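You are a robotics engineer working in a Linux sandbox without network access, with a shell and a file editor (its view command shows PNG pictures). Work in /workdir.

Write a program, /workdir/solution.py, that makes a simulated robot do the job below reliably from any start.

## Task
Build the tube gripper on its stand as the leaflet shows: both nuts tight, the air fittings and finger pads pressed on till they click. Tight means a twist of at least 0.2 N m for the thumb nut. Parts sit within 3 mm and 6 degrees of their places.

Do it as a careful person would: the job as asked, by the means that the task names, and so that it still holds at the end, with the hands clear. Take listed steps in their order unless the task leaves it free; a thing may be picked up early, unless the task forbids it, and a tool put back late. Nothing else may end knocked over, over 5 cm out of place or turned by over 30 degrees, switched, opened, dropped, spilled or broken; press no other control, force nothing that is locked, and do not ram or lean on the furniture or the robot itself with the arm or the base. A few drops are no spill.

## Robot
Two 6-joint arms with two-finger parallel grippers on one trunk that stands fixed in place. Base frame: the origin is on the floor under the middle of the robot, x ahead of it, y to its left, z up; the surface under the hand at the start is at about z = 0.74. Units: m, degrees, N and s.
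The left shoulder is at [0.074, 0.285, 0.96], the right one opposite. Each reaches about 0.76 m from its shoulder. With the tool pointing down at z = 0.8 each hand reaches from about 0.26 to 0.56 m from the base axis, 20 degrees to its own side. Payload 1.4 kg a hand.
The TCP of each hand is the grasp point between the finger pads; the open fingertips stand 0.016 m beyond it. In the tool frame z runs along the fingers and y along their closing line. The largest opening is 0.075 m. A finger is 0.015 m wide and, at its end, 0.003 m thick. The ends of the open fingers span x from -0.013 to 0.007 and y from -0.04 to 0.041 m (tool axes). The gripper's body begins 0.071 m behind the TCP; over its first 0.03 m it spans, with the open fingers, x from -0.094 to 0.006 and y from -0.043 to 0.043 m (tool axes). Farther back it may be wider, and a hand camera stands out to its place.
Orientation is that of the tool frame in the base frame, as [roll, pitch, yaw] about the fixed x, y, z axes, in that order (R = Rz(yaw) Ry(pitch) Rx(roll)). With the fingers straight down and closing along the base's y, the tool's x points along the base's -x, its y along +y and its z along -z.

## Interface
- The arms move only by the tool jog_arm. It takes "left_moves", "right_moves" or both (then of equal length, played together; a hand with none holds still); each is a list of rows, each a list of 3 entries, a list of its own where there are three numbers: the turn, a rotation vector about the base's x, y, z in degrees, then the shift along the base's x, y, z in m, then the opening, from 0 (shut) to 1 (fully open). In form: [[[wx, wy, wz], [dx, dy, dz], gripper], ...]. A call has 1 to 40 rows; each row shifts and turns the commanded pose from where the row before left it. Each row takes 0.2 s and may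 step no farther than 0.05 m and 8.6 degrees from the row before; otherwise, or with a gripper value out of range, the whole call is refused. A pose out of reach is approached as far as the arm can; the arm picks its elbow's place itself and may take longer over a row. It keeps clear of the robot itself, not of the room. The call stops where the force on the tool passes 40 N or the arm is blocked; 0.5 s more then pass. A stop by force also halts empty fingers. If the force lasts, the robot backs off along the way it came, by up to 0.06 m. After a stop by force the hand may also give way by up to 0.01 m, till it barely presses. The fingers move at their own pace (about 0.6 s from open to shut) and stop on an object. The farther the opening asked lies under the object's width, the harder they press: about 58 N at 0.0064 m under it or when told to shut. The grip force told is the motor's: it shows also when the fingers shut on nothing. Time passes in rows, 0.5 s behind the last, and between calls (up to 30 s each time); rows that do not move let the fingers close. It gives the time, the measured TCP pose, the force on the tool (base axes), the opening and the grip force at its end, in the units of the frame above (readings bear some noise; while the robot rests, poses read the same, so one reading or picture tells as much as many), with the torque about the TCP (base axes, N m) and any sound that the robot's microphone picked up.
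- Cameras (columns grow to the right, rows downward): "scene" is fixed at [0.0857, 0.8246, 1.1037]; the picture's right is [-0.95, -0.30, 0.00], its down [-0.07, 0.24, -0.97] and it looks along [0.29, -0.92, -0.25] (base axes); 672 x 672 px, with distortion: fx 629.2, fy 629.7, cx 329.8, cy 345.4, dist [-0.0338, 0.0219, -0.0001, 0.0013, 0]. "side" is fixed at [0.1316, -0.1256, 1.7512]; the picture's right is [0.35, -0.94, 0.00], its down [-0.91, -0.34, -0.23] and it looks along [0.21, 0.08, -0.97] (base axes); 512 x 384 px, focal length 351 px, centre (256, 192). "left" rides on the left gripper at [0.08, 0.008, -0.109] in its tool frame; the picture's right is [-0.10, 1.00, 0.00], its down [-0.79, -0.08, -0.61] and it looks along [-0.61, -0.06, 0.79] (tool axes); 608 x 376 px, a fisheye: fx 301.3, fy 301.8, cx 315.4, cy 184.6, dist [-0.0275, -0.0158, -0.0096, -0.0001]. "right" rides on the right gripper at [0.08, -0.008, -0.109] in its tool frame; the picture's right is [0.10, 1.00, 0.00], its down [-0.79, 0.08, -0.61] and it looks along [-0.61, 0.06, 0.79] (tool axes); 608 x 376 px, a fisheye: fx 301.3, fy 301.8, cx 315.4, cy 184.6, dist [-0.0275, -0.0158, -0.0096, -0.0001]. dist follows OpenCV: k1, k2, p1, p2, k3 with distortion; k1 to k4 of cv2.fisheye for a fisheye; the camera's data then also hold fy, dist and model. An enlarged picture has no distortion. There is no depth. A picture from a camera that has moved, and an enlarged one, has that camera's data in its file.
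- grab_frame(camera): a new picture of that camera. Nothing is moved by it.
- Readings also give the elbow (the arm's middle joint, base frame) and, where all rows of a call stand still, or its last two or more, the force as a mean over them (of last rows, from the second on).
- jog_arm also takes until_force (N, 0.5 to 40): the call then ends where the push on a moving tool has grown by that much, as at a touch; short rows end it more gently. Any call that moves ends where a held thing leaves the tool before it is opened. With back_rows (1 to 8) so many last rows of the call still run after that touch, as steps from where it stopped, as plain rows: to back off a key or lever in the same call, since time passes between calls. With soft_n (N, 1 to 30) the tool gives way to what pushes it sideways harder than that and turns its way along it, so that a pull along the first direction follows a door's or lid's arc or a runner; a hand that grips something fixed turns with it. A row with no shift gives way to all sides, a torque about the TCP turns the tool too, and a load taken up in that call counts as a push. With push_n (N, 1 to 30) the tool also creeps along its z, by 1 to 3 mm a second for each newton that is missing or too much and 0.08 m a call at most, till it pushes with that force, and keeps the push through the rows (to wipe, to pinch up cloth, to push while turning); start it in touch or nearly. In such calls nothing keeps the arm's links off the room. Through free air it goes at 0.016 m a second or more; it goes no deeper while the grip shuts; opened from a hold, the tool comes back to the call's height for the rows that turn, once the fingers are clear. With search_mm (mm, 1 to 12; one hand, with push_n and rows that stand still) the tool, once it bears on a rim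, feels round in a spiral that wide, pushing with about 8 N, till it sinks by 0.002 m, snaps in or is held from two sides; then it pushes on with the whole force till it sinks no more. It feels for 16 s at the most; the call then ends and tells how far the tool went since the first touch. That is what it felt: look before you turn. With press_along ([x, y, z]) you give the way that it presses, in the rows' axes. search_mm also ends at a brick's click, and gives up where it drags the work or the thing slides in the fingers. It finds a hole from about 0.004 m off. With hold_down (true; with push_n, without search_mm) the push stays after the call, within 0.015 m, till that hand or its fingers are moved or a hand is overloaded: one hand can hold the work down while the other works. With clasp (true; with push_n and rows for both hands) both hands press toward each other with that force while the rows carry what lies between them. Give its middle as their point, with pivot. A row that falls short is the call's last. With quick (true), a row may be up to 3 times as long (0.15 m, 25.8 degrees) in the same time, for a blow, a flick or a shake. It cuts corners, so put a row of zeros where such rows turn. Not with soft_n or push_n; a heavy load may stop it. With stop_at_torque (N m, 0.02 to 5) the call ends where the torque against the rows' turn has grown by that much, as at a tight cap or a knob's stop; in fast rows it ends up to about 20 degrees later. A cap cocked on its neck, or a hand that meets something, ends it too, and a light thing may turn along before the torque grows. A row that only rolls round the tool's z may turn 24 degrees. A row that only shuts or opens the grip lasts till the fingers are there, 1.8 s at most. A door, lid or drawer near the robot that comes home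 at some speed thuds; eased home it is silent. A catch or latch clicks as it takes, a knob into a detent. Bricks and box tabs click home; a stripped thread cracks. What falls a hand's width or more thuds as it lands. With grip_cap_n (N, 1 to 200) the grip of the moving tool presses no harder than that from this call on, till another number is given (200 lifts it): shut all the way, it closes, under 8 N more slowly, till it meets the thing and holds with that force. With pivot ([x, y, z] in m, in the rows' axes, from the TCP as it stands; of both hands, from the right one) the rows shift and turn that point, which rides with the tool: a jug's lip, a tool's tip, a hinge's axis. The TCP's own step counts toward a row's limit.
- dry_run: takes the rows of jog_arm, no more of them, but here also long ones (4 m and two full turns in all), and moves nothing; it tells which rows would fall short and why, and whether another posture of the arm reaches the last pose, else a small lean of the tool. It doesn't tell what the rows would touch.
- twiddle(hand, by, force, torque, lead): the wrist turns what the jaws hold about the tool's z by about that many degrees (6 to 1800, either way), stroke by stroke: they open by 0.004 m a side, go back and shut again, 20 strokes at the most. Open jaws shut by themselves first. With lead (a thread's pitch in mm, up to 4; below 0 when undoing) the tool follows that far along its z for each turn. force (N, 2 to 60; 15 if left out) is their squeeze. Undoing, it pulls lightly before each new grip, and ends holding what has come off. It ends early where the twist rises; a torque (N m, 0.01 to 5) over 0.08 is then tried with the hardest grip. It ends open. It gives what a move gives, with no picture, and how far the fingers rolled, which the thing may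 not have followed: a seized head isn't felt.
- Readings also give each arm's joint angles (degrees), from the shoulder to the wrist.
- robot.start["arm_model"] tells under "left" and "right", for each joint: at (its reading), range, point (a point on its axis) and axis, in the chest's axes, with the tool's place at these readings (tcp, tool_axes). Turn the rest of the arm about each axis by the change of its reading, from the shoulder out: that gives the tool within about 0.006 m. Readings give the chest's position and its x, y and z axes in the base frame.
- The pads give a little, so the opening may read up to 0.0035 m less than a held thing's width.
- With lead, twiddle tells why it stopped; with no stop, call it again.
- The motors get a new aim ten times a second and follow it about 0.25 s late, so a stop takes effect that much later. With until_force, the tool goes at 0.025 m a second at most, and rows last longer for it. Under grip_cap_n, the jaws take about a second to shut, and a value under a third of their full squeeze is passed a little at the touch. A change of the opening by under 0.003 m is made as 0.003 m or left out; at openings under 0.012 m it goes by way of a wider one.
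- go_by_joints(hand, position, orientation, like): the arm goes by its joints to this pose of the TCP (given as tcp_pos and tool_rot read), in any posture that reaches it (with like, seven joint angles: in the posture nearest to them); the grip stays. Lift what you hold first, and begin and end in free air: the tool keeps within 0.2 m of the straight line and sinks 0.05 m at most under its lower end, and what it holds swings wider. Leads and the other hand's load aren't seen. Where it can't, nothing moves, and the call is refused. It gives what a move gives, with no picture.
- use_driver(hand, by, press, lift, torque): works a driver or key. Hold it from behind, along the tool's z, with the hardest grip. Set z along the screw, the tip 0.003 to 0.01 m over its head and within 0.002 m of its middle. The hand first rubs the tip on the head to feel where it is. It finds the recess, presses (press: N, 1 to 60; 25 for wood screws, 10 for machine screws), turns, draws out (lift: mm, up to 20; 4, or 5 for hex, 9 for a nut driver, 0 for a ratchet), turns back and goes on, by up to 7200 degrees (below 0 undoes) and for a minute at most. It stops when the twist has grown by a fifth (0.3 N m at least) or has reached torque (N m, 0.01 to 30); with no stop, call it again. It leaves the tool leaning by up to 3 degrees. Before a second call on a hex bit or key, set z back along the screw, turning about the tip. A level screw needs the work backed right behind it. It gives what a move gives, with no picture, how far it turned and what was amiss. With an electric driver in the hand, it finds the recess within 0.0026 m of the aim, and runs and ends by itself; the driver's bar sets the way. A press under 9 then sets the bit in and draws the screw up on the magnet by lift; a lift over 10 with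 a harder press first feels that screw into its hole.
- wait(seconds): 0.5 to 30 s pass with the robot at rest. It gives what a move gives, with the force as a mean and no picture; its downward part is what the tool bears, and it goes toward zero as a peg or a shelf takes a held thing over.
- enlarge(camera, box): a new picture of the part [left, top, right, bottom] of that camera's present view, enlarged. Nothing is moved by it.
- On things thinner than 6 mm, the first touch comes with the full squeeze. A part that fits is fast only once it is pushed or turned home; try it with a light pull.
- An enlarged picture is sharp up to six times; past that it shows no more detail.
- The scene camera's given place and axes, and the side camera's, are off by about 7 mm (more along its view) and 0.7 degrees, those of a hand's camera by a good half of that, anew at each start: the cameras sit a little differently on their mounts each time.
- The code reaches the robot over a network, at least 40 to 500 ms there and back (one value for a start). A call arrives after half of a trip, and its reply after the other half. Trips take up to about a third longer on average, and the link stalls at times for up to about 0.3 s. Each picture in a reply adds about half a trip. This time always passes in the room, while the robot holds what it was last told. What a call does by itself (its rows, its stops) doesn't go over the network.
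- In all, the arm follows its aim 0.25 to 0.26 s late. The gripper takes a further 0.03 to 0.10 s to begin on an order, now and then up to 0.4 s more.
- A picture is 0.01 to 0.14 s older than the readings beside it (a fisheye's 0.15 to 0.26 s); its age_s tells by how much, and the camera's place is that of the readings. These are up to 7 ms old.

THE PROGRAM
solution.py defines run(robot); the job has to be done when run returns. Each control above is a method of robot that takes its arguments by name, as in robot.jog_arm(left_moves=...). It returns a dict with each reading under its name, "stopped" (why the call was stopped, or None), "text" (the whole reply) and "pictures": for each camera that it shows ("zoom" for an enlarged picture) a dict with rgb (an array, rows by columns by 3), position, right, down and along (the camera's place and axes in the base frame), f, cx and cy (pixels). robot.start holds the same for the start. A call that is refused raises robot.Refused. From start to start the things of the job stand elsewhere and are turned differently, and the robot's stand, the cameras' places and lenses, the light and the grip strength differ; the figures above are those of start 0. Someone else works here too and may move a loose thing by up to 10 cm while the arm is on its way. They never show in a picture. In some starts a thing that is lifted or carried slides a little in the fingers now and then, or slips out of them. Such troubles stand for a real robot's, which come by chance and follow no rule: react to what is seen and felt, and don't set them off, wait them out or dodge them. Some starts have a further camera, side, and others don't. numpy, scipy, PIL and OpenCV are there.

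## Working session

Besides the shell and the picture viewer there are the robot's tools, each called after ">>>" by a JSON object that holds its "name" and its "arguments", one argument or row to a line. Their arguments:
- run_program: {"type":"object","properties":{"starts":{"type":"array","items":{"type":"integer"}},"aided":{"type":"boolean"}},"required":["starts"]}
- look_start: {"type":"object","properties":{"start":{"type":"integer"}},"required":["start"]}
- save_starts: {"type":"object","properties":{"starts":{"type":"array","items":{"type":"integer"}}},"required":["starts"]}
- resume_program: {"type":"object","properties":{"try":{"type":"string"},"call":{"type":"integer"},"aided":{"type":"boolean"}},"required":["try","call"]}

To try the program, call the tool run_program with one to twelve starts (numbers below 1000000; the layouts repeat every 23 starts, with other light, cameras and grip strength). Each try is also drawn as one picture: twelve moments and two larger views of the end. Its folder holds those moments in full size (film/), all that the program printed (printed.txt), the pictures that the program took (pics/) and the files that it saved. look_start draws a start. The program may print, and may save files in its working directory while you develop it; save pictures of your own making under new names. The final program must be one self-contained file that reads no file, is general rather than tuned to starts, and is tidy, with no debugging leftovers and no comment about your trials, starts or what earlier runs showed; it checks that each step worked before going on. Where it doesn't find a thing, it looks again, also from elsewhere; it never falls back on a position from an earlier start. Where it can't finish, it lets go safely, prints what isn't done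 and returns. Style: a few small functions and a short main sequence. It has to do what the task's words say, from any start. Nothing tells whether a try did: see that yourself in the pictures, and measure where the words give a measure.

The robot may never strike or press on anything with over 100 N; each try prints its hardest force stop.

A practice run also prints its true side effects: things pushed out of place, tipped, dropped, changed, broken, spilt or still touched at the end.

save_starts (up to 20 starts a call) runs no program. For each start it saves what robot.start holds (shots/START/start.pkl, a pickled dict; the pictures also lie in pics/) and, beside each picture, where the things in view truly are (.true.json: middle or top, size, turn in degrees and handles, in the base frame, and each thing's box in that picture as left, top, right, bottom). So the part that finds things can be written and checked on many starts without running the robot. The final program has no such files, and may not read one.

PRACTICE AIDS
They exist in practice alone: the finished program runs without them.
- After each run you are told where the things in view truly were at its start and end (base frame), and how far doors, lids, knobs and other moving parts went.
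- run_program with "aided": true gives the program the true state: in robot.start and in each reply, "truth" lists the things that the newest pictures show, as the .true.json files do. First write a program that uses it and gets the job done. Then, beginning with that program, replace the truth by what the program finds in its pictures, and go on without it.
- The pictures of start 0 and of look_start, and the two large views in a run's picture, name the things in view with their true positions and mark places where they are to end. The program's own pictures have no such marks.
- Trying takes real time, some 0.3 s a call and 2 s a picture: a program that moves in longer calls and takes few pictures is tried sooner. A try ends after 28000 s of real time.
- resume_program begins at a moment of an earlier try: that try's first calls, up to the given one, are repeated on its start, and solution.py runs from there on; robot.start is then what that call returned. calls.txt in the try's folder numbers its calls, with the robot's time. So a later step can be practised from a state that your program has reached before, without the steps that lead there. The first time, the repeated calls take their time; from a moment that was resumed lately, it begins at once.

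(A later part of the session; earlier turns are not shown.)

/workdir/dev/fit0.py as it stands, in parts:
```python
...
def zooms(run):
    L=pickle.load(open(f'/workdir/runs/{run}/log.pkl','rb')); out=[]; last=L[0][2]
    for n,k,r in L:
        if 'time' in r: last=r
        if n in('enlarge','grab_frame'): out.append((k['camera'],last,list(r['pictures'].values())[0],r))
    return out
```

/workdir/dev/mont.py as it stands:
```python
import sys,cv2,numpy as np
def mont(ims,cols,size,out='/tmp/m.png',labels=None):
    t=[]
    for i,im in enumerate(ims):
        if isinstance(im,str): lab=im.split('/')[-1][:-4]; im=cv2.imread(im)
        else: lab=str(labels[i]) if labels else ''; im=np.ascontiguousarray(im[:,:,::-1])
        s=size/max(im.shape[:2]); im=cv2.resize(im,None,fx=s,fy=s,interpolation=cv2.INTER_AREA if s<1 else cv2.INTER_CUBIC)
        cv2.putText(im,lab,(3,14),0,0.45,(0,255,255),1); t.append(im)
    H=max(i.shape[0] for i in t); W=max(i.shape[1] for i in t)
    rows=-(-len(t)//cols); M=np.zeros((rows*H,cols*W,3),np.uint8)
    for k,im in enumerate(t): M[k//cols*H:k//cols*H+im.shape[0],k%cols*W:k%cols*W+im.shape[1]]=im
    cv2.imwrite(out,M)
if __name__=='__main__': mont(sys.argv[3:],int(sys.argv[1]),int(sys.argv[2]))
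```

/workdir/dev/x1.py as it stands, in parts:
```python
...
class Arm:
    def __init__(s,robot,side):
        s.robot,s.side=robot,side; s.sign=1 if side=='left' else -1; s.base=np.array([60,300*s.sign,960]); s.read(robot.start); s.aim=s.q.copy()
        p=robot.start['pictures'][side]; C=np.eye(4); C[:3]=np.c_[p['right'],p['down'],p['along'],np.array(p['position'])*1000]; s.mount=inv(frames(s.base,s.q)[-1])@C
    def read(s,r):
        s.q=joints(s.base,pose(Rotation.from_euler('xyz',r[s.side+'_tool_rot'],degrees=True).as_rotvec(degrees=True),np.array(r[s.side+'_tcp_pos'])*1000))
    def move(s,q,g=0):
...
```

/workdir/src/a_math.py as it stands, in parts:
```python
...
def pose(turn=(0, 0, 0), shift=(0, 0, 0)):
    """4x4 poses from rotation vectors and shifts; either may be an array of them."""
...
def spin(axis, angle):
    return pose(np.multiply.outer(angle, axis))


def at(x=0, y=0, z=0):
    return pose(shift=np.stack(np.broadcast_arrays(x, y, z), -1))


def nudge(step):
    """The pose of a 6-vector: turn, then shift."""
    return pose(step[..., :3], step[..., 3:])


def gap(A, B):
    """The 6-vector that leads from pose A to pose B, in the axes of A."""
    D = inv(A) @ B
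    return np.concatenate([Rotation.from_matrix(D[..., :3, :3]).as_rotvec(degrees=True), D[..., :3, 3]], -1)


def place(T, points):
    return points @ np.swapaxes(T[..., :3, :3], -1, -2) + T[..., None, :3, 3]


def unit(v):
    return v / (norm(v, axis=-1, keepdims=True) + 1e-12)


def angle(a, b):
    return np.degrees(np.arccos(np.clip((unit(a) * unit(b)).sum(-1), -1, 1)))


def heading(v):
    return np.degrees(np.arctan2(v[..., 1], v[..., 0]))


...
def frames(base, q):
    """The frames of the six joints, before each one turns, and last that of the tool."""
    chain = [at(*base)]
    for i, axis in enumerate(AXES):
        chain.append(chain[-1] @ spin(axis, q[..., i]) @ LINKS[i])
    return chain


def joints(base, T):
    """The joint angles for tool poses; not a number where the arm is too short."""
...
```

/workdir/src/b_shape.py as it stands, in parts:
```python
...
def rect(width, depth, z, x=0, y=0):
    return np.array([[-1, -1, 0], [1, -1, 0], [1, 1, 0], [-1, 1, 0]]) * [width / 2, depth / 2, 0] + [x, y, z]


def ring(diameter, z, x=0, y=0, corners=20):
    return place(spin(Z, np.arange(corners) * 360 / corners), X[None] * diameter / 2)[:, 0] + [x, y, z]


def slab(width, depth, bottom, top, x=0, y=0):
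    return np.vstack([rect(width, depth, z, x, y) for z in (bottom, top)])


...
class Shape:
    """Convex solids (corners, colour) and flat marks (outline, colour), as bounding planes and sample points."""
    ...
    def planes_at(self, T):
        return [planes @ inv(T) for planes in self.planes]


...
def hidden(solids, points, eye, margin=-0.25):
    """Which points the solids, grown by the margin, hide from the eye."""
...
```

View /tmp/m.png

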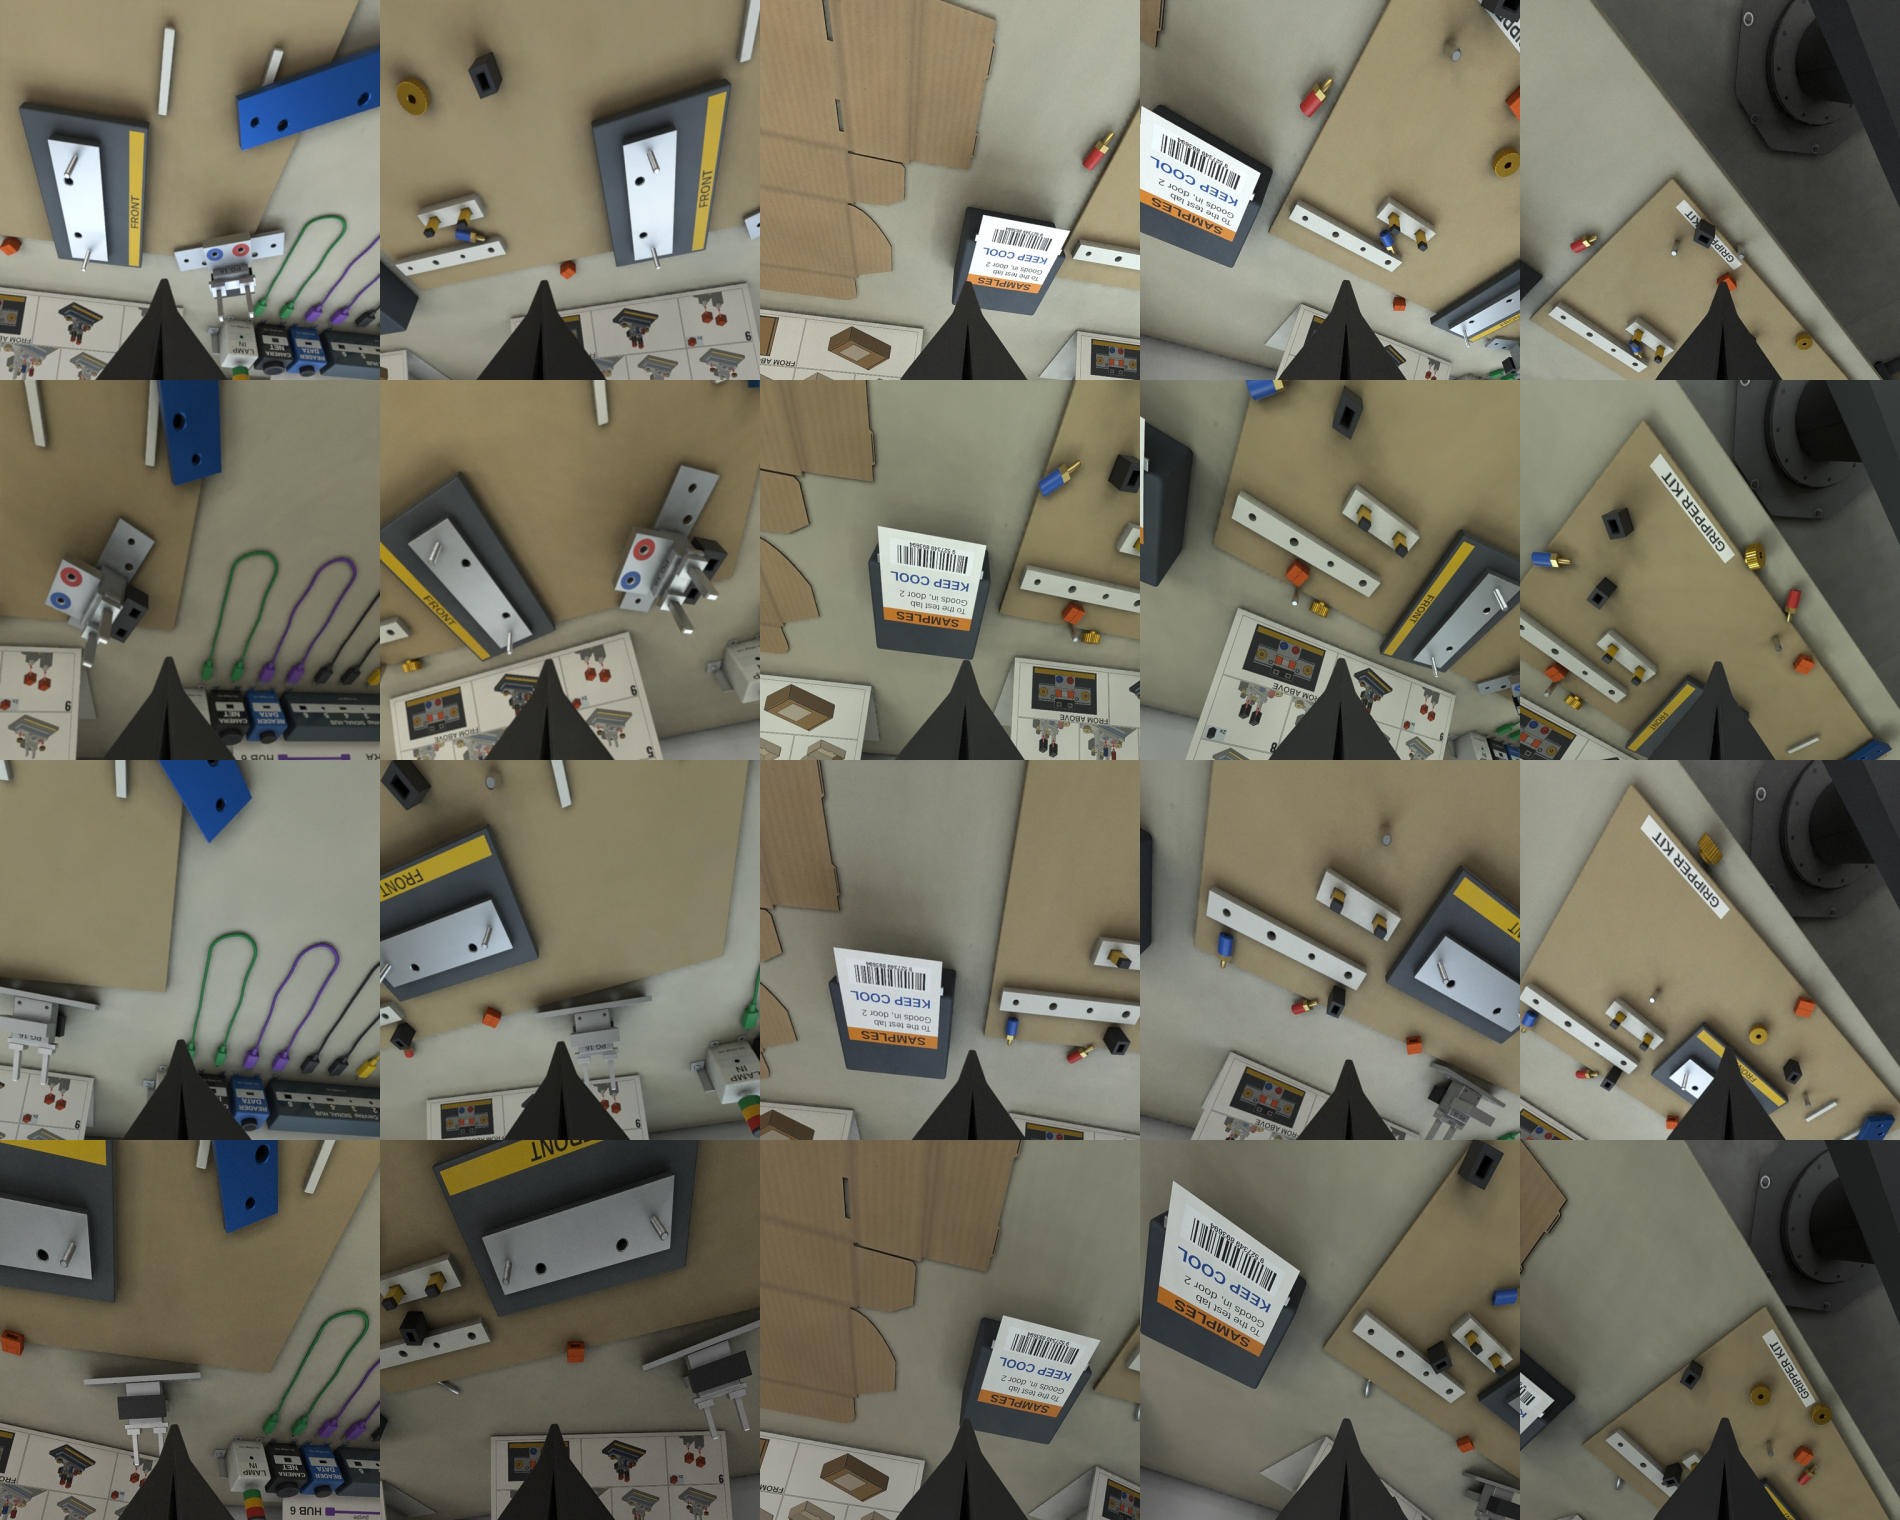

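```bash
cd /workdir/src; cat > d_vision.py <<'E'
# ---------------------------------------------------------------- seeing

class View:
    """An enlarged picture of a hand camera, with the arm's state when it was taken."""

    def __init__(self, picture, arm):
        self.rgb = cv2.GaussianBlur(picture["rgb"].astype(np.float32), (0, 0), 0.9)
        self.f, self.centre = picture["f"], np.array([picture["cx"], picture["cy"]]) - 0.5
        self.arm, self.q, self.width, self.maps = arm, arm.q.copy(), arm.width, {}
        self.locate()

    def locate(self):
        self.tool = self.arm.tool(self.q)
        self.camera = self.tool @ self.arm.mount
        self.eye = self.camera[:3, 3]
        self.hand = [planes - [0, 0, 0, 1.5] for planes in hand(self.width).planes_at(self.tool)]

    def pixels(self, points):
        c = (points - self.eye) @ self.camera[:3, :3]
        return self.centre + self.f * c[..., :2] / c[..., 2:].clip(1)

    def point(self, pixel, z):
        """Where the ray of a pixel meets the height z."""
        ray = self.camera[:3, :3] @ np.r_[pixel - self.centre, self.f]
        return self.eye + ray * (z - self.eye[2]) / ray[2]

    def shows(self, points, blockers=()):
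        inside = ((abs(self.pixels(points) / self.rgb.shape[1::-1] - 0.5)) < 0.49).all(1)
        inside[inside] = ~hidden(self.hand + list(blockers), points[inside], self.eye)
        return inside

    def sample(self, pixels):
        return cv2.remap(self.rgb, pixels.astype(np.float32), None, cv2.INTER_LINEAR, borderMode=cv2.BORDER_REPLICATE)

    def ridges(self, scale):
        """How much each pixel of the shrunken picture looks like an edge, for eight directions."""
        if scale not in self.maps:
            small = cv2.resize(self.rgb, None, fx=1 / scale, fy=1 / scale, interpolation=cv2.INTER_AREA)
            level = 8 * (small.mean(2, keepdims=True) + 30)
            gx, gy = cv2.Sobel(small, -1, 1, 0) / level, cv2.Sobel(small, -1, 0, 1) / level
            xx, xy, yy = (gx * gx).sum(2), (gx * gy).sum(2), (gy * gy).sum(2)
            size = np.hypot(xx - yy, 2 * xy)
            strength = size / (size + 0.025 ** 2)
            turn = np.arctan2(2 * xy, xx - yy)
            self.maps[scale] = [cv2.GaussianBlur(strength * np.cos(turn - k * np.pi / 4).clip(0) ** 2, (0, 0), 0.7)
                                for k in range(8)]
        return self.maps[scale]


def outline(view, shape, T, blockers):
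    """The edge points of a shape that the view shows: in its own frame, as pixels, and their normals there."""
    points, along, first, second = np.hsplit(shape.edges, 4)
    sight = place(inv(T), view.eye[None]) - points
    a, b = (sight * first).sum(1) > 0, (sight * second).sum(1) > 0
    rounded = np.isclose((first * second).sum(1), 0.95, atol=0.0495)
    keep = np.flatnonzero(np.where(rounded, a ^ b, a | b))
    keep = keep[::1 + len(keep) // 700]
    keep = keep[view.shows(place(T, points[keep]), shape.planes_at(T) + list(blockers))]
    pixels = view.pixels(place(T, points[keep]))
    tangent = view.pixels(place(T, points[keep] + along[keep])) - pixels
    return points[keep], pixels, unit(tangent[:, ::-1] * [-1, 1])


def slide(view, shape, T, reach, blockers=(), grain=1.0):
    """Shifts a pose across the view, by up to reach, to where its edges match best. Gives match and pose."""
    _, pixels, normals = outline(view, shape, T, blockers)
    if len(pixels) < 12:
        return 0, T
    size = view.f / abs((place(T, shape.middle[None])[0] - view.eye) @ view.camera[:3, 2])
    scale = int(2 ** np.clip(round(np.log2(size * grain)), 0, 3))
    r = int(min(reach * size / scale, 60)) + 1
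    maps, total = view.ridges(scale), np.zeros((2 * r + 1, 2 * r + 1), np.float32)
    skip = 1 + len(pixels) // 200
    for (u, v), k in zip((pixels[::skip] + 0.5) / scale - 0.5, np.round(heading(normals[::skip]) / 22.5) % 8):
        total += cv2.getRectSubPix(maps[int(k)], total.shape, (u, v))
    _, best, _, spot = cv2.minMaxLoc(total)
    shift = view.camera[:3, :2] @ (np.array(spot) - r) * scale / size
    return best / len(pixels[::skip]), at(*shift) @ T


def seek_edges(view, pixels, normals, reach):
    """For each pixel, the offset to the likeliest edge along its normal and how clear that edge is."""
    steps = np.arange(-reach - 2, reach + 3)
    line = pixels[:, None] + steps[:, None] * normals[:, None]
    profile = sum(view.sample(line + side * normals[:, None, ::-1] * [-1, 1]) for side in (-1.5, 0, 1.5)) / 3
    slope = norm(profile[:, 2:] - profile[:, :-2], axis=2) / 2
    contrast = slope[:, 1:-1] / (profile[:, 2:-2].mean(2) + 30)
    peaks = (slope[:, 1:-1] >= slope[:, 2:]) & (slope[:, 1:-1] >= slope[:, :-2])
    merit = peaks * (contrast.clip(max=0.06) + 0.1 * contrast) * np.exp(-(steps[2:-2] / reach) ** 2)
    i, j = np.arange(len(pixels)), merit.argmax(1)
    a, b, c = slope[i, j], slope[i, j + 1], slope[i, j + 2]
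    offset = steps[j + 2] + np.clip((a - c) / (2 * (a - 2 * b + c) - 1e-9), -0.5, 0.5)
    return offset, peaks[i, j] * np.clip((contrast[i, j] - 0.008) / 0.025, 0, 1)


def refine(view, shape, T, prior, cov, blockers=(), reaches=(8, 5, 3, 2)):
    """Fits a shape's pose to the edges in a view, given a prior pose. Gives support, pose and covariance."""
    trust = inv(cov)
    for reach in reaches:
        points, pixels, normals = outline(view, shape, T, blockers)
        if len(points) < 12:
            return 0, T, cov
        offset, clear = seek_edges(view, pixels, normals, reach)
        relative = inv(view.camera) @ T
        c = place(relative, points)
        push = view.f / c[:, 2:] * np.c_[normals, -(normals * c[:, :2]).sum(1) / c[:, 2]] @ relative[:3, :3]
        J, step, pull = np.c_[np.radians(np.cross(points, push)), push], np.zeros(6), trust @ gap(T, prior)
        for _ in range(6):
            weight = clear / (1 + ((offset - J @ step) / (0.25 * reach + 0.3)) ** 2) * min(1, 80 / len(points))
            total = J.T * weight @ J + trust
            step = solve(total, J.T * weight @ offset + pull)
        T = T @ nudge(step)
    return (clear * np.exp(-((offset - J @ step) / 1.5) ** 2)).mean(), T, inv(total)


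def spread(turn, shift):
    """The covariance of a pose that is known to within a turn and a shift."""
    return np.diag(np.r_[turn * np.ones(3), shift * np.ones(3)] ** 2)


E
cat > c_parts.py <<'E'
# ---------------------------------------------------------------- the kit and the hand

GREY, BLACK, WHITE, YELLOW, GOLD, ORANGE, RED, BLUE, ANY = range(9)


def hand(width, cache={}):
    """The gripper with its camera in the tool frame, its fingers that far apart."""
    width = round(width)
    if width not in cache:
        sections = [[(x, width / 2 + y, z) for x in (back, 6.5) for y in (0, thick)] for z, back, thick in
                    ((16, -5, 3), (-5, -21, 7), (-24, -38, 11), (-44, -62, 17), (-58, -94, 22), (-74, -94, 22))]
        finger = [np.array(a + b) for a, b in zip(sections, sections[1:])]
        solids = finger + [piece * [1, -1, 1] for piece in finger]
        solids += [slab(100, 86, -92, -72, -42), rod(60, -200, -92, -44, 0, 8), slab(90, 24, -135, -119, 32)]
        solids += [place(at(80, 0, -109) @ spin(Y, -37.6), slab(28, 44, -28, -2))]
        cache[width] = Shape([(piece, BLACK) for piece in solids], step=6)
    return cache[width]


E
cat > /workdir/dev/off.py <<'E'
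import sys,pickle,time,glob
for f in('a_math','b_shape','c_parts','d_vision'): exec(compile(open(f'/workdir/src/{f}.py').read(),f,'exec'))
from scipy.optimize import least_squares
from scipy.spatial import cKDTree
from mont import mont
np.set_printoptions(suppress=True,precision=2,linewidth=190)
def reading(r,h): return pose(Rotation.from_euler('xyz',r[h+'_tool_rot'],degrees=True).as_rotvec(degrees=True),np.array(r[h+'_tcp_pos'])*1000)
class OArm:
    def __init__(s,r,side):
        s.side=side; s.base=np.array([60,300 if side=='left' else -300,960]); s.read(r); s.offset=np.zeros(6)
        p=r['pictures'][side]; C=np.eye(4); C[:3]=np.c_[p['right'],p['down'],p['along'],np.array(p['position'])*1000]; s.mount=s.mount0=inv(reading(r,side))@C@np.eye(4)
        s.mount=s.mount0=pose(Rotation.from_matrix(s.mount[:3,:3]).as_rotvec(degrees=True),s.mount[:3,3])
    def read(s,r): s.q=joints(s.base,reading(r,s.side)); s.width=r[s.side+'_width']*1000
    def tool(s,q): return frames(s.base,q+s.offset)[-1]
def load(run):
    L=pickle.load(open(f'/workdir/runs/{run}/log.pkl','rb')); A={h:OArm(L[0][2],h) for h in('left','right')}; V=[]; truth={}
    for n,k,r in L:
        if 'time' in r: [a.read(r) for a in A.values()]
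        for t in r.get('truth',[]):
            if 'size' in t: truth[(t['name'],tuple(t['centre']))]=t
        if n=='enlarge' and k['camera'] in A: p=r['pictures']['zoom']; v=View(p,A[k['camera']]); v.raw=p['rgb']; V.append(v)
    return A,V,list(truth.values())
def draw(v,shape,T,im=None,col=(0,255,0),blockers=(),up=1):
    im=cv2.resize(v.raw,None,fx=up,fy=up,interpolation=cv2.INTER_CUBIC) if im is None else im
    for x,y in (outline(v,shape,T,blockers)[1]+.5)*up: im[int(y),int(x)]=col
    return im
def crop(v,shape,T,size=400,pad=1.15,blockers=(),dots=True):
    c=place(T,shape.middle[None])[0]; u=v.pixels(c); r=max(8,abs(v.pixels(place(T,shape.corners))-u).max()*pad); k=size/(2*r)
    im=cv2.warpAffine(v.raw,np.array([[k,0,size/2-k*u[0]],[0,k,size/2-k*u[1]]]),(size,size),flags=cv2.INTER_CUBIC)
    if dots:
      for x,y in ((outline(v,shape,T,blockers)[1]-u)*k+size/2).round().astype(int):
        if 0<=x<size and 0<=y<size: im[y,x]=(0,255,0)
    return im
def calib(A,S,T0,verbose=True):
    "S: list of (view, T in camera, cov)"
    arms=list(A.values())
    def model(x):
        out=[]
        for v,M,C in S:
            i=arms.index(v.arm)*12; out.append(inv(frames(v.arm.base,v.q+x[i:i+6])[-1]@v.arm.mount0@nudge(x[i+6:i+12]))@T0@nudge(x[24:]))
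        return gap(np.array([M for v,M,C in S]),np.array(out))
    sig=np.r_[[2]*6,[.4]*3,[4]*3,[2]*6,[.4]*3,[4]*3,2,2,5,20,20,3]; x=np.zeros(30)
    for it in range(4):
        e=model(x); J=np.stack([(model(x+d*1e-3)-e)*1e3 for d in np.eye(30)],-1); H=np.diag(1/sig**2); b=-x/sig**2; chi=[]
        for (v,M,C),ei,Ji in zip(S,e,J):
            i=arms.index(v.arm)*12; W=inv(C+Ji[:,i:i+6]@Ji[:,i:i+6].T*0.1**2); chi.append(ei@W@ei); W=W/(1+chi[-1]/15*(it>1)); H+=Ji.T@W@Ji; b-=Ji.T@W@ei
        x+=solve(H,b)
    for i,a in enumerate(arms): a.offset=x[12*i:12*i+6]; a.mount=a.mount0@nudge(x[12*i+6:12*i+12])
    if verbose: print('calib',x,'\n sd',np.sqrt(np.diag(inv(H))),'\n chi',np.array(chi))
    return T0@nudge(x[24:]),model(x)
def bundle(make,par,free,obs,rounds=(5,3,3,2),sd=(3,8)):
    "obs: list of [view,T,blockers]"
    par=dict(par)
    for r in rounds:
        m=make(par); key=lambda s:np.c_[s.edges[:,:3],6*(s.edges[:,6:9]+s.edges[:,9:]),6*abs(s.edges[:,3:6])]; tree=cKDTree(m.edges[:,:3]); D=[]
        for k in free:
            m2=make({**par,k:par[k]+.02}); d=m2.edges[cKDTree(key(m2)).query(key(m))[1],:3]-m.edges[:,:3]; d-=m.edges[:,3:6]*(d*m.edges[:,3:6]).sum(1)[:,None]; d/=.02; d[norm(d,axis=1)>3]=0; D.append(d)
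        D=np.array(D); H=np.eye(len(free))*.3; b=np.zeros(len(free))
        for o in obs:
            v,T,bl=o; s,T,_=refine(v,m,T,T,spread(*sd),bl,(r+1,r)); o[1]=T; P,u,n=outline(v,m,T,bl)
            if len(P)<12: continue
            e,w=seek_edges(v,u,n,r); rel=inv(v.camera)@T; c=place(rel,P); push=v.f/c[:,2:]*np.c_[n,-(n*c[:,:2]).sum(1)/c[:,2]]@rel[:3,:3]
            Jp=np.c_[np.radians(np.cross(P,push)),push]; Jg=(D[:,tree.query(P)[1]]*push).sum(2).T; W=w/(1+(e/(r/3))**2)
            K=solve(Jp.T*W@Jp+inv(spread(*sd))*3,Jp.T*W); Jr=Jg-Jp@(K@Jg); H+=Jr.T*W@Jr; b+=Jr.T*W@e
        for k,d in zip(free,solve(H,b)): par[k]=round(par[k]+d,2)
    print({k:(float(par[k]),round(float(s),2)) for k,s in zip(free,np.sqrt(np.diag(inv(H))))}); return par
E
cat > /workdir/dev/g2.py <<'E'
from off import *
def make(p):
    so=[(slab(p['W'],p['D'],p['z0'],p['z1'],0,p['by']),BLACK),(slab(p['w'],p['d'],p['z1'],0,0,p['y']),GREY)]+[(rod(p['sd'],0,p['sh'],s*62,0,16),GREY) for s in(-1,1)]
    return Shape(so,[(rect(p['yw'],p['yd'],p['z1']+p['yz'],0,p['yy']),YELLOW)]+[(ring(p['hd'],0,s*p['hx'],p['hy']),BLACK) for s in(-1,1)],3)
par=dict(W=190,D=120,z0=-27,z1=-11,by=-11,w=152,d=48,y=0,sd=6,sh=35,yw=180,yd=14,yz=.1,yy=-59,hd=8.3,hx=36,hy=11)
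if __name__=='__main__':
  obs=[]; m=make(par); ims=[]
  for run in('012_start1','012_start3','012_start14','012_start17','004_start0'):
    A,V,tr=load(run); t=[t for t in tr if t['name']=='gripper stand'][0]; T0=at(*np.array(t['centre'])*1000)@spin(Z,t['yaw'])@at(0,11,-2.5); S=[]; t0=time.time()
    for v in V:
        v.locate()
        if v.shows(place(T0,m.corners)).mean()<.5 or len(S)>23: continue
        c=[slide(v,m,T0@spin(Z,a),35 if len(S)<3 or S[-1][0].arm!=v.arm else 12,grain=2.5) for a in(-3,0,3)]; s0,T=max(c,key=lambda c:c[0])
        s,T,C=refine(v,m,T,T,spread(5,20),(),(12,8,5,3,2,2))
        if s>.4: S.append((v,inv(v.camera)@T,C)); T0=calib(A,S,T0,False)[0]
        else: print('poor',run,s0,s)
    T0,e=calib(A,S,T0); print(run,len(S),time.time()-t0,'stand',(T0@at(0,-11,2.5))[:3,3],t['centre'],heading(T0[:3,0]),t['yaw'],angle(T0[:3,2],Z),'rms',e.std(0))
    for v,M,C in S: v.locate(); obs.append([v,v.camera@M,()])
  par=bundle(make,par,[k for k in par if k!='yz'],obs); m=make(par)
  mont([crop(v,m,T,600,1.02) for v,T,_ in obs[::11]],3,600)
E
cd /workdir/dev; rm -f /tmp/m.png; time python g2.py
```

```text
poor 012_start1 0.5514478833263458 0.3211211972321584
calib [ 1.52  0.42 -0.28  0.92  2.21 -2.18  0.01 -0.03 -0.09 -1.56  0.83 -0.9   0.29 -1.13  2.   -0.36 -0.63 -0.29  0.41  0.13  0.08  0.09  1.08 -1.1  -0.01 -0.01 -0.04 -0.56  0.14 -0.94] 
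 sd [0.66 0.83 1.27 1.08 0.65 0.53 0.39 0.39 0.39 3.28 3.45 3.5  0.53 0.96 1.2  1.11 0.58 0.68 0.24 0.3  0.35 1.83 2.08 3.45 0.53 0.5  0.69 5.53 6.63 2.79] 
 chi [ 0.61  0.68 71.27 51.53 12.28  7.74]
012_start1 6 1.67561674118042 stand [566.76 283.69 779.19] [0.574, 0.289, 0.782] -179.25674876992503 -180.0 2.4000526549471974 rms [0.98 1.39 1.81 5.21 9.31 5.98]
calib [-0.87  1.35 -0.1  -0.12 -3.8  -1.69  0.11  0.24 -0.03  4.94  0.5  -0.64  0.21  1.15 -1.33 -1.04 -0.81 -0.12 -0.02  0.44  0.43 -3.36 -3.58 -1.55  0.06  0.06  0.01 -0.02  0.39 -0.85] 
 sd [0.6  1.01 1.47 1.11 0.73 0.8  0.25 0.31 0.35 1.55 2.68 3.07 0.5  0.99 1.38 1.18 0.76 0.79 0.29 0.32 0.36 1.91 2.62 3.27 0.66 0.62 0.69 5.13 6.64 2.83] 
 chi [ 4.62 14.64  2.09 37.46 31.79 10.68]
012_start3 6 1.606196641921997 stand [530.79 108.38 778.92] [0.527, 0.102, 0.782] 9.530104155665583 9.0 0.45573471800135507 rms [0.41 0.58 0.55 2.94 3.1  1.95]
calib [ 0.    0.    0.    0.    0.    0.    0.    0.    0.    0.    0.    0.   -0.31  1.34 -0.23  2.36 -0.15  1.67  0.04 -0.02 -0.01  2.97  0.99 -1.7  -0.04  0.1   0.22 -2.17 -1.49  0.55] 
 sd [ 2.    2.    2.    2.    2.    2.    0.4   0.4   0.4   4.    4.    4.    1.41  0.73  1.37  1.25  0.89  0.61  0.4   0.39  0.39  3.76  3.83  3.77  1.15  0.74  1.49 11.03 11.14  2.93] 
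 chi [4.3  0.44]
012_start14 2 0.3443293571472168 stand [458.21  86.26 782.78] [0.462, 0.067, 0.782] -88.17915528918498 -89.0 1.9876334817562389 rms [0.17 0.3  0.17 1.06 0.86 1.28]
calib [ 0.    0.    0.    0.    0.    0.    0.    0.    0.    0.    0.    0.   -0.5   0.76  0.26  0.42 -0.6  -2.6  -0.15  0.34  0.15 -0.52 -1.99 -1.17 -0.16  0.17  0.23 -2.57 -3.21  0.09] 
 sd [ 2.    2.    2.    2.    2.    2.    0.4   0.4   0.4   4.    4.    4.    1.31  0.92  1.31  0.93  0.83  1.33  0.29  0.32  0.36  2.55  2.73  3.45  0.84  0.77  1.67  9.54 12.73  2.95] 
 chi [0.79 0.53]
012_start17 2 0.3483853340148926 stand [447.79 239.7  782.58] [0.453, 0.23, 0.782] -92.00828871200113 -92.0 2.6745275533152535 rms [0.23 0.02 0.01 0.28 0.22 0.23]
calib [ 0.    0.    0.    0.    0.    0.    0.    0.    0.    0.    0.    0.   -0.06  1.07  0.54 -0.02  0.57 -1.14 -0.12 -0.16 -0.12 -2.29 -1.17 -2.48  0.11  0.14  0.12 -1.2   0.62 -0.01] 
 sd [ 2.    2.    2.    2.    2.    2.    0.4   0.4   0.4   4.    4.    4.    1.51  1.17  1.5   1.37  1.01  1.49  0.35  0.37  0.38  2.39  3.57  3.01  1.1   1.09  2.01 11.68 11.02  2.92] 
 chi [2.08 1.57]
004_start0 2 0.41194868087768555 stand [410.96   5.2  781.92] [0.416, 0.0, 0.782] -89.73198895527509 -89.0 1.5492538741149673 rms [0.11 0.14 0.14 0.45 0.44 0.52]
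{'W': (190.0, 1.83), 'D': (120.0, 1.83), 'z0': (-27.0, 1.83), 'z1': (-11.0, 1.83), 'by': (-11.0, 1.83), 'w': (152.0, 1.83), 'd': (48.0, 1.83), 'y': (0.0, 1.83), 'sd': (6.0, 1.83), 'sh': (35.0, 1.83), 'yw': (180.0, 1.83), 'yd': (14.0, 1.83), 'yy': (-59.0, 1.83), 'hd': (8.3, 1.83), 'hx': (36.0, 1.83), 'hy': (11.0, 1.83)}
real	0m7.914s
user	0m7.191s
sys	0m0.685s
```

View /tmp/m.png

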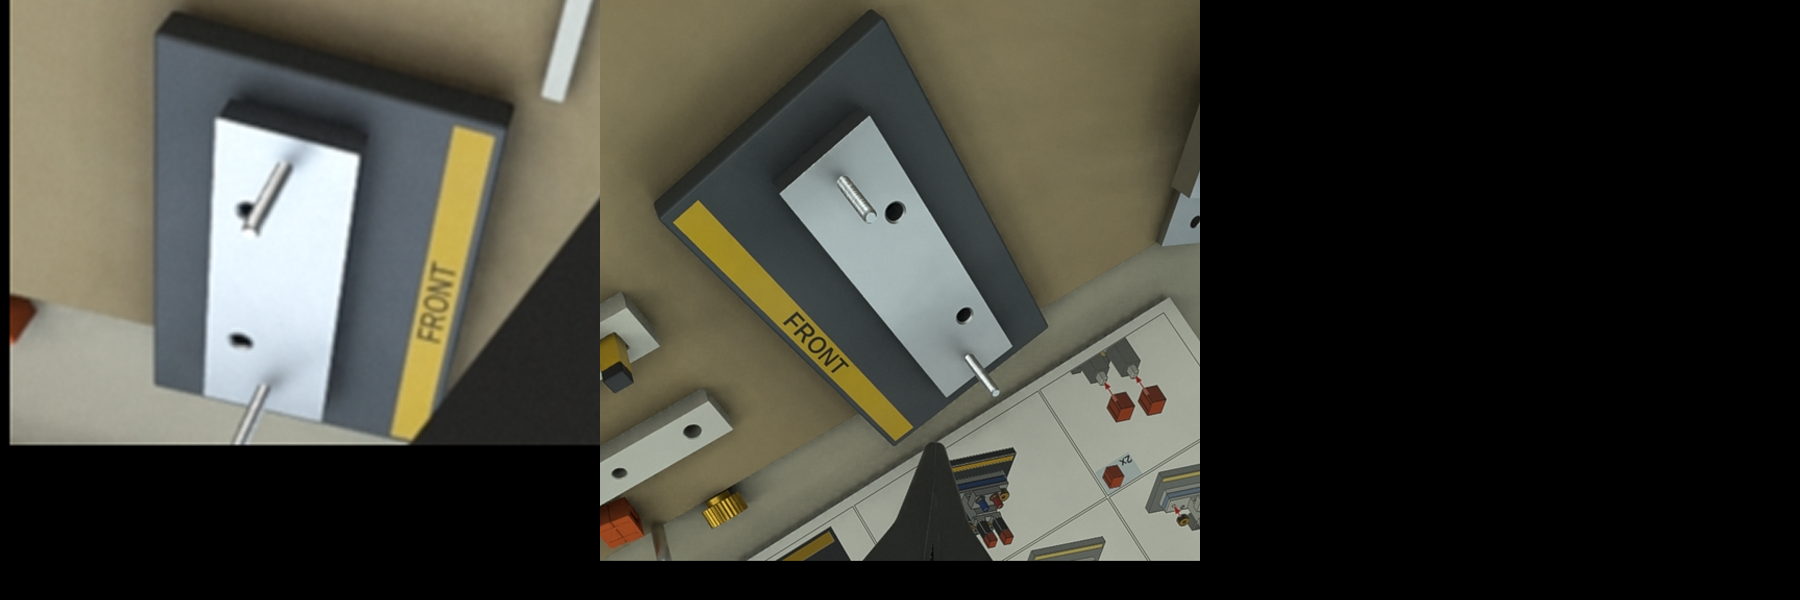

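```bash
cd /workdir/dev; sed -i 's/hand(self.width).planes_at(self.tool)\]/hand(self.width).planes_at(self.tool)[:-3]]/' ../src/d_vision.py; rm -f /tmp/m.png; time python g2.py
```

```text
calib [ 0.98  0.48  0.19 -0.89  2.35 -2.38  0.52  0.22 -0.06  4.03  1.18 -1.66 -0.23 -0.24  0.74 -0.38 -0.73 -1.46  0.17  0.14 -0.03  2.09  0.38 -1.04  0.   -0.01 -0.01 -0.    0.11 -0.13] 
 sd [0.41 0.45 0.6  0.48 0.21 0.42 0.13 0.26 0.32 1.08 0.96 1.45 0.23 0.73 0.94 0.64 0.37 0.49 0.17 0.27 0.33 1.34 1.57 2.83 0.2  0.29 0.38 1.51 3.75 2.41] 
 chi [  5.72   3.62   6.85   2.71   5.96  19.22   2.72   2.8    7.28   8.66 101.01 135.48   9.02  18.36   1.22   7.5 ]
012_start1 16 8.588474035263062 stand [574.48 288.38 778.37] [0.574, 0.289, 0.782] -179.26178878545264 -180.0 1.2937137994233798 rms [0.64 1.02 1.29 4.87 7.39 3.93]
calib [ 0.79 -0.19  0.95 -0.19 -2.9  -0.37  0.54  0.17  0.02  3.47  1.07  4.08  1.25  0.94 -1.6  -1.01  0.12  0.66  0.38  0.27  0.2   1.37 -0.04  1.98  0.   -0.01  0.    0.    0.02  0.21] 
 sd [0.36 0.56 0.74 0.53 0.3  0.55 0.17 0.27 0.33 1.23 1.32 2.04 0.28 0.65 0.93 0.64 0.36 0.55 0.17 0.27 0.33 1.26 1.53 2.43 0.35 0.33 0.34 2.39 3.59 2.53] 
 chi [10.43 30.34 15.95  1.38 27.25 18.71 24.76 53.   96.54 25.9  40.21 12.18  7.46  6.56]
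012_start3 14 6.588479280471802 stand [531.75 116.21 782.02] [0.527, 0.102, 0.782] 10.10421302215212 9.0 0.19729144683876743 rms [0.74 0.62 0.53 1.91 2.38 1.9 ]
poor 012_start14 0.3263207423834153 0.2958849566610249
calib [ 0.29  1.09  1.58  0.67  0.8  -0.13 -0.24  0.17  0.22 -3.52 -0.14 -4.19 -1.49  1.26  1.46  3.08  0.    2.32 -0.4  -0.53 -0.32  1.14 -3.74 -9.02  0.    0.   -0.    0.01 -0.02  0.12] 
 sd [0.25 0.43 0.67 0.52 0.25 0.46 0.16 0.27 0.33 1.23 1.22 1.59 0.22 0.39 0.55 0.43 0.24 0.44 0.15 0.27 0.32 1.16 1.15 1.64 0.23 0.22 0.23 2.04 1.63 2.21] 
 chi [19.99 13.1  11.7   3.03  3.35 10.4   3.98  9.68  6.06  6.67  1.28  6.38  7.05  4.38  6.01]
012_start14 15 7.395988464355469 stand [449.8   64.68 773.75] [0.462, 0.067, 0.782] -90.09617772107835 -89.0 0.5244237011997284 rms [0.32 0.45 0.2  1.19 1.43 1.19]
calib [-1.02  0.69  0.41 -2.45 -0.29 -1.06  0.09  0.34  0.19  0.86 -3.74  3.54 -0.93  1.28  0.15  0.99  0.97 -2.09  0.12 -0.11 -0.23  1.43  1.24 -2.48  0.    0.   -0.    0.   -0.01  0.16] 
 sd [0.37 0.39 0.66 0.56 0.24 0.47 0.16 0.27 0.33 1.25 1.17 1.48 0.21 0.54 0.65 0.48 0.29 0.52 0.15 0.27 0.33 1.19 1.32 2.37 0.27 0.23 0.33 2.84 1.53 2.26] 
 chi [39.94 21.56  3.31  3.43 20.66  2.02 15.54 22.47  0.78 13.78 46.16  3.84 16.05  9.9   4.19]
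012_start17 15 9.31204628944397 stand [456.21 221.9  777.16] [0.453, 0.23, 0.782] -93.51297557582787 -92.0 0.6872676919617258 rms [0.42 0.48 0.56 1.78 0.94 1.42]
calib [-0.1   0.57  0.83 -0.07  0.98  1.05  0.17  0.15  0.28 -3.96  0.11  0.5  -0.08  1.21  0.02  1.64  1.37 -1.25 -0.01 -0.35 -0.24 -3.24 -3.12  0.1   0.    0.   -0.   -0.   -0.02  0.09] 
 sd [0.23 0.29 0.38 0.31 0.13 0.44 0.11 0.25 0.31 1.   0.97 0.98 0.18 0.44 0.66 0.44 0.21 0.49 0.15 0.27 0.32 1.19 1.04 1.33 0.18 0.17 0.26 1.69 1.56 1.85] 
 chi [ 2.07 10.47  1.84  6.35  6.55  5.13  3.81 12.56  6.53  9.09  4.42 10.6  18.28 16.07  5.6   2.68  5.12  5.6   2.84  2.77  6.26  8.35  5.71  2.64]
004_start0 24 19.320619821548462 stand [409.01  -4.14 778.14] [0.416, 0.0, 0.782] -89.93151787708237 -89.0 0.2750074968186828 rms [0.32 0.3  0.19 0.96 0.88 1.1 ]
{'W': (188.96, 0.06), 'D': (119.07, 0.05), 'z0': (-27.54, 0.05), 'z1': (-11.77, 0.02), 'by': (-10.24, 0.02), 'w': (151.96, 0.05), 'd': (48.17, 0.02), 'y': (0.01, 0.02), 'sd': (5.62, 0.02), 'sh': (33.57, 0.05), 'yw': (180.41, 0.09), 'yd': (14.32, 0.02), 'yy': (-59.19, 0.03), 'hd': (8.53, 0.04), 'hx': (36.06, 0.03), 'hy': (10.73, 0.03)}
real	0m57.058s
user	0m56.590s
sys	0m0.692s
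```

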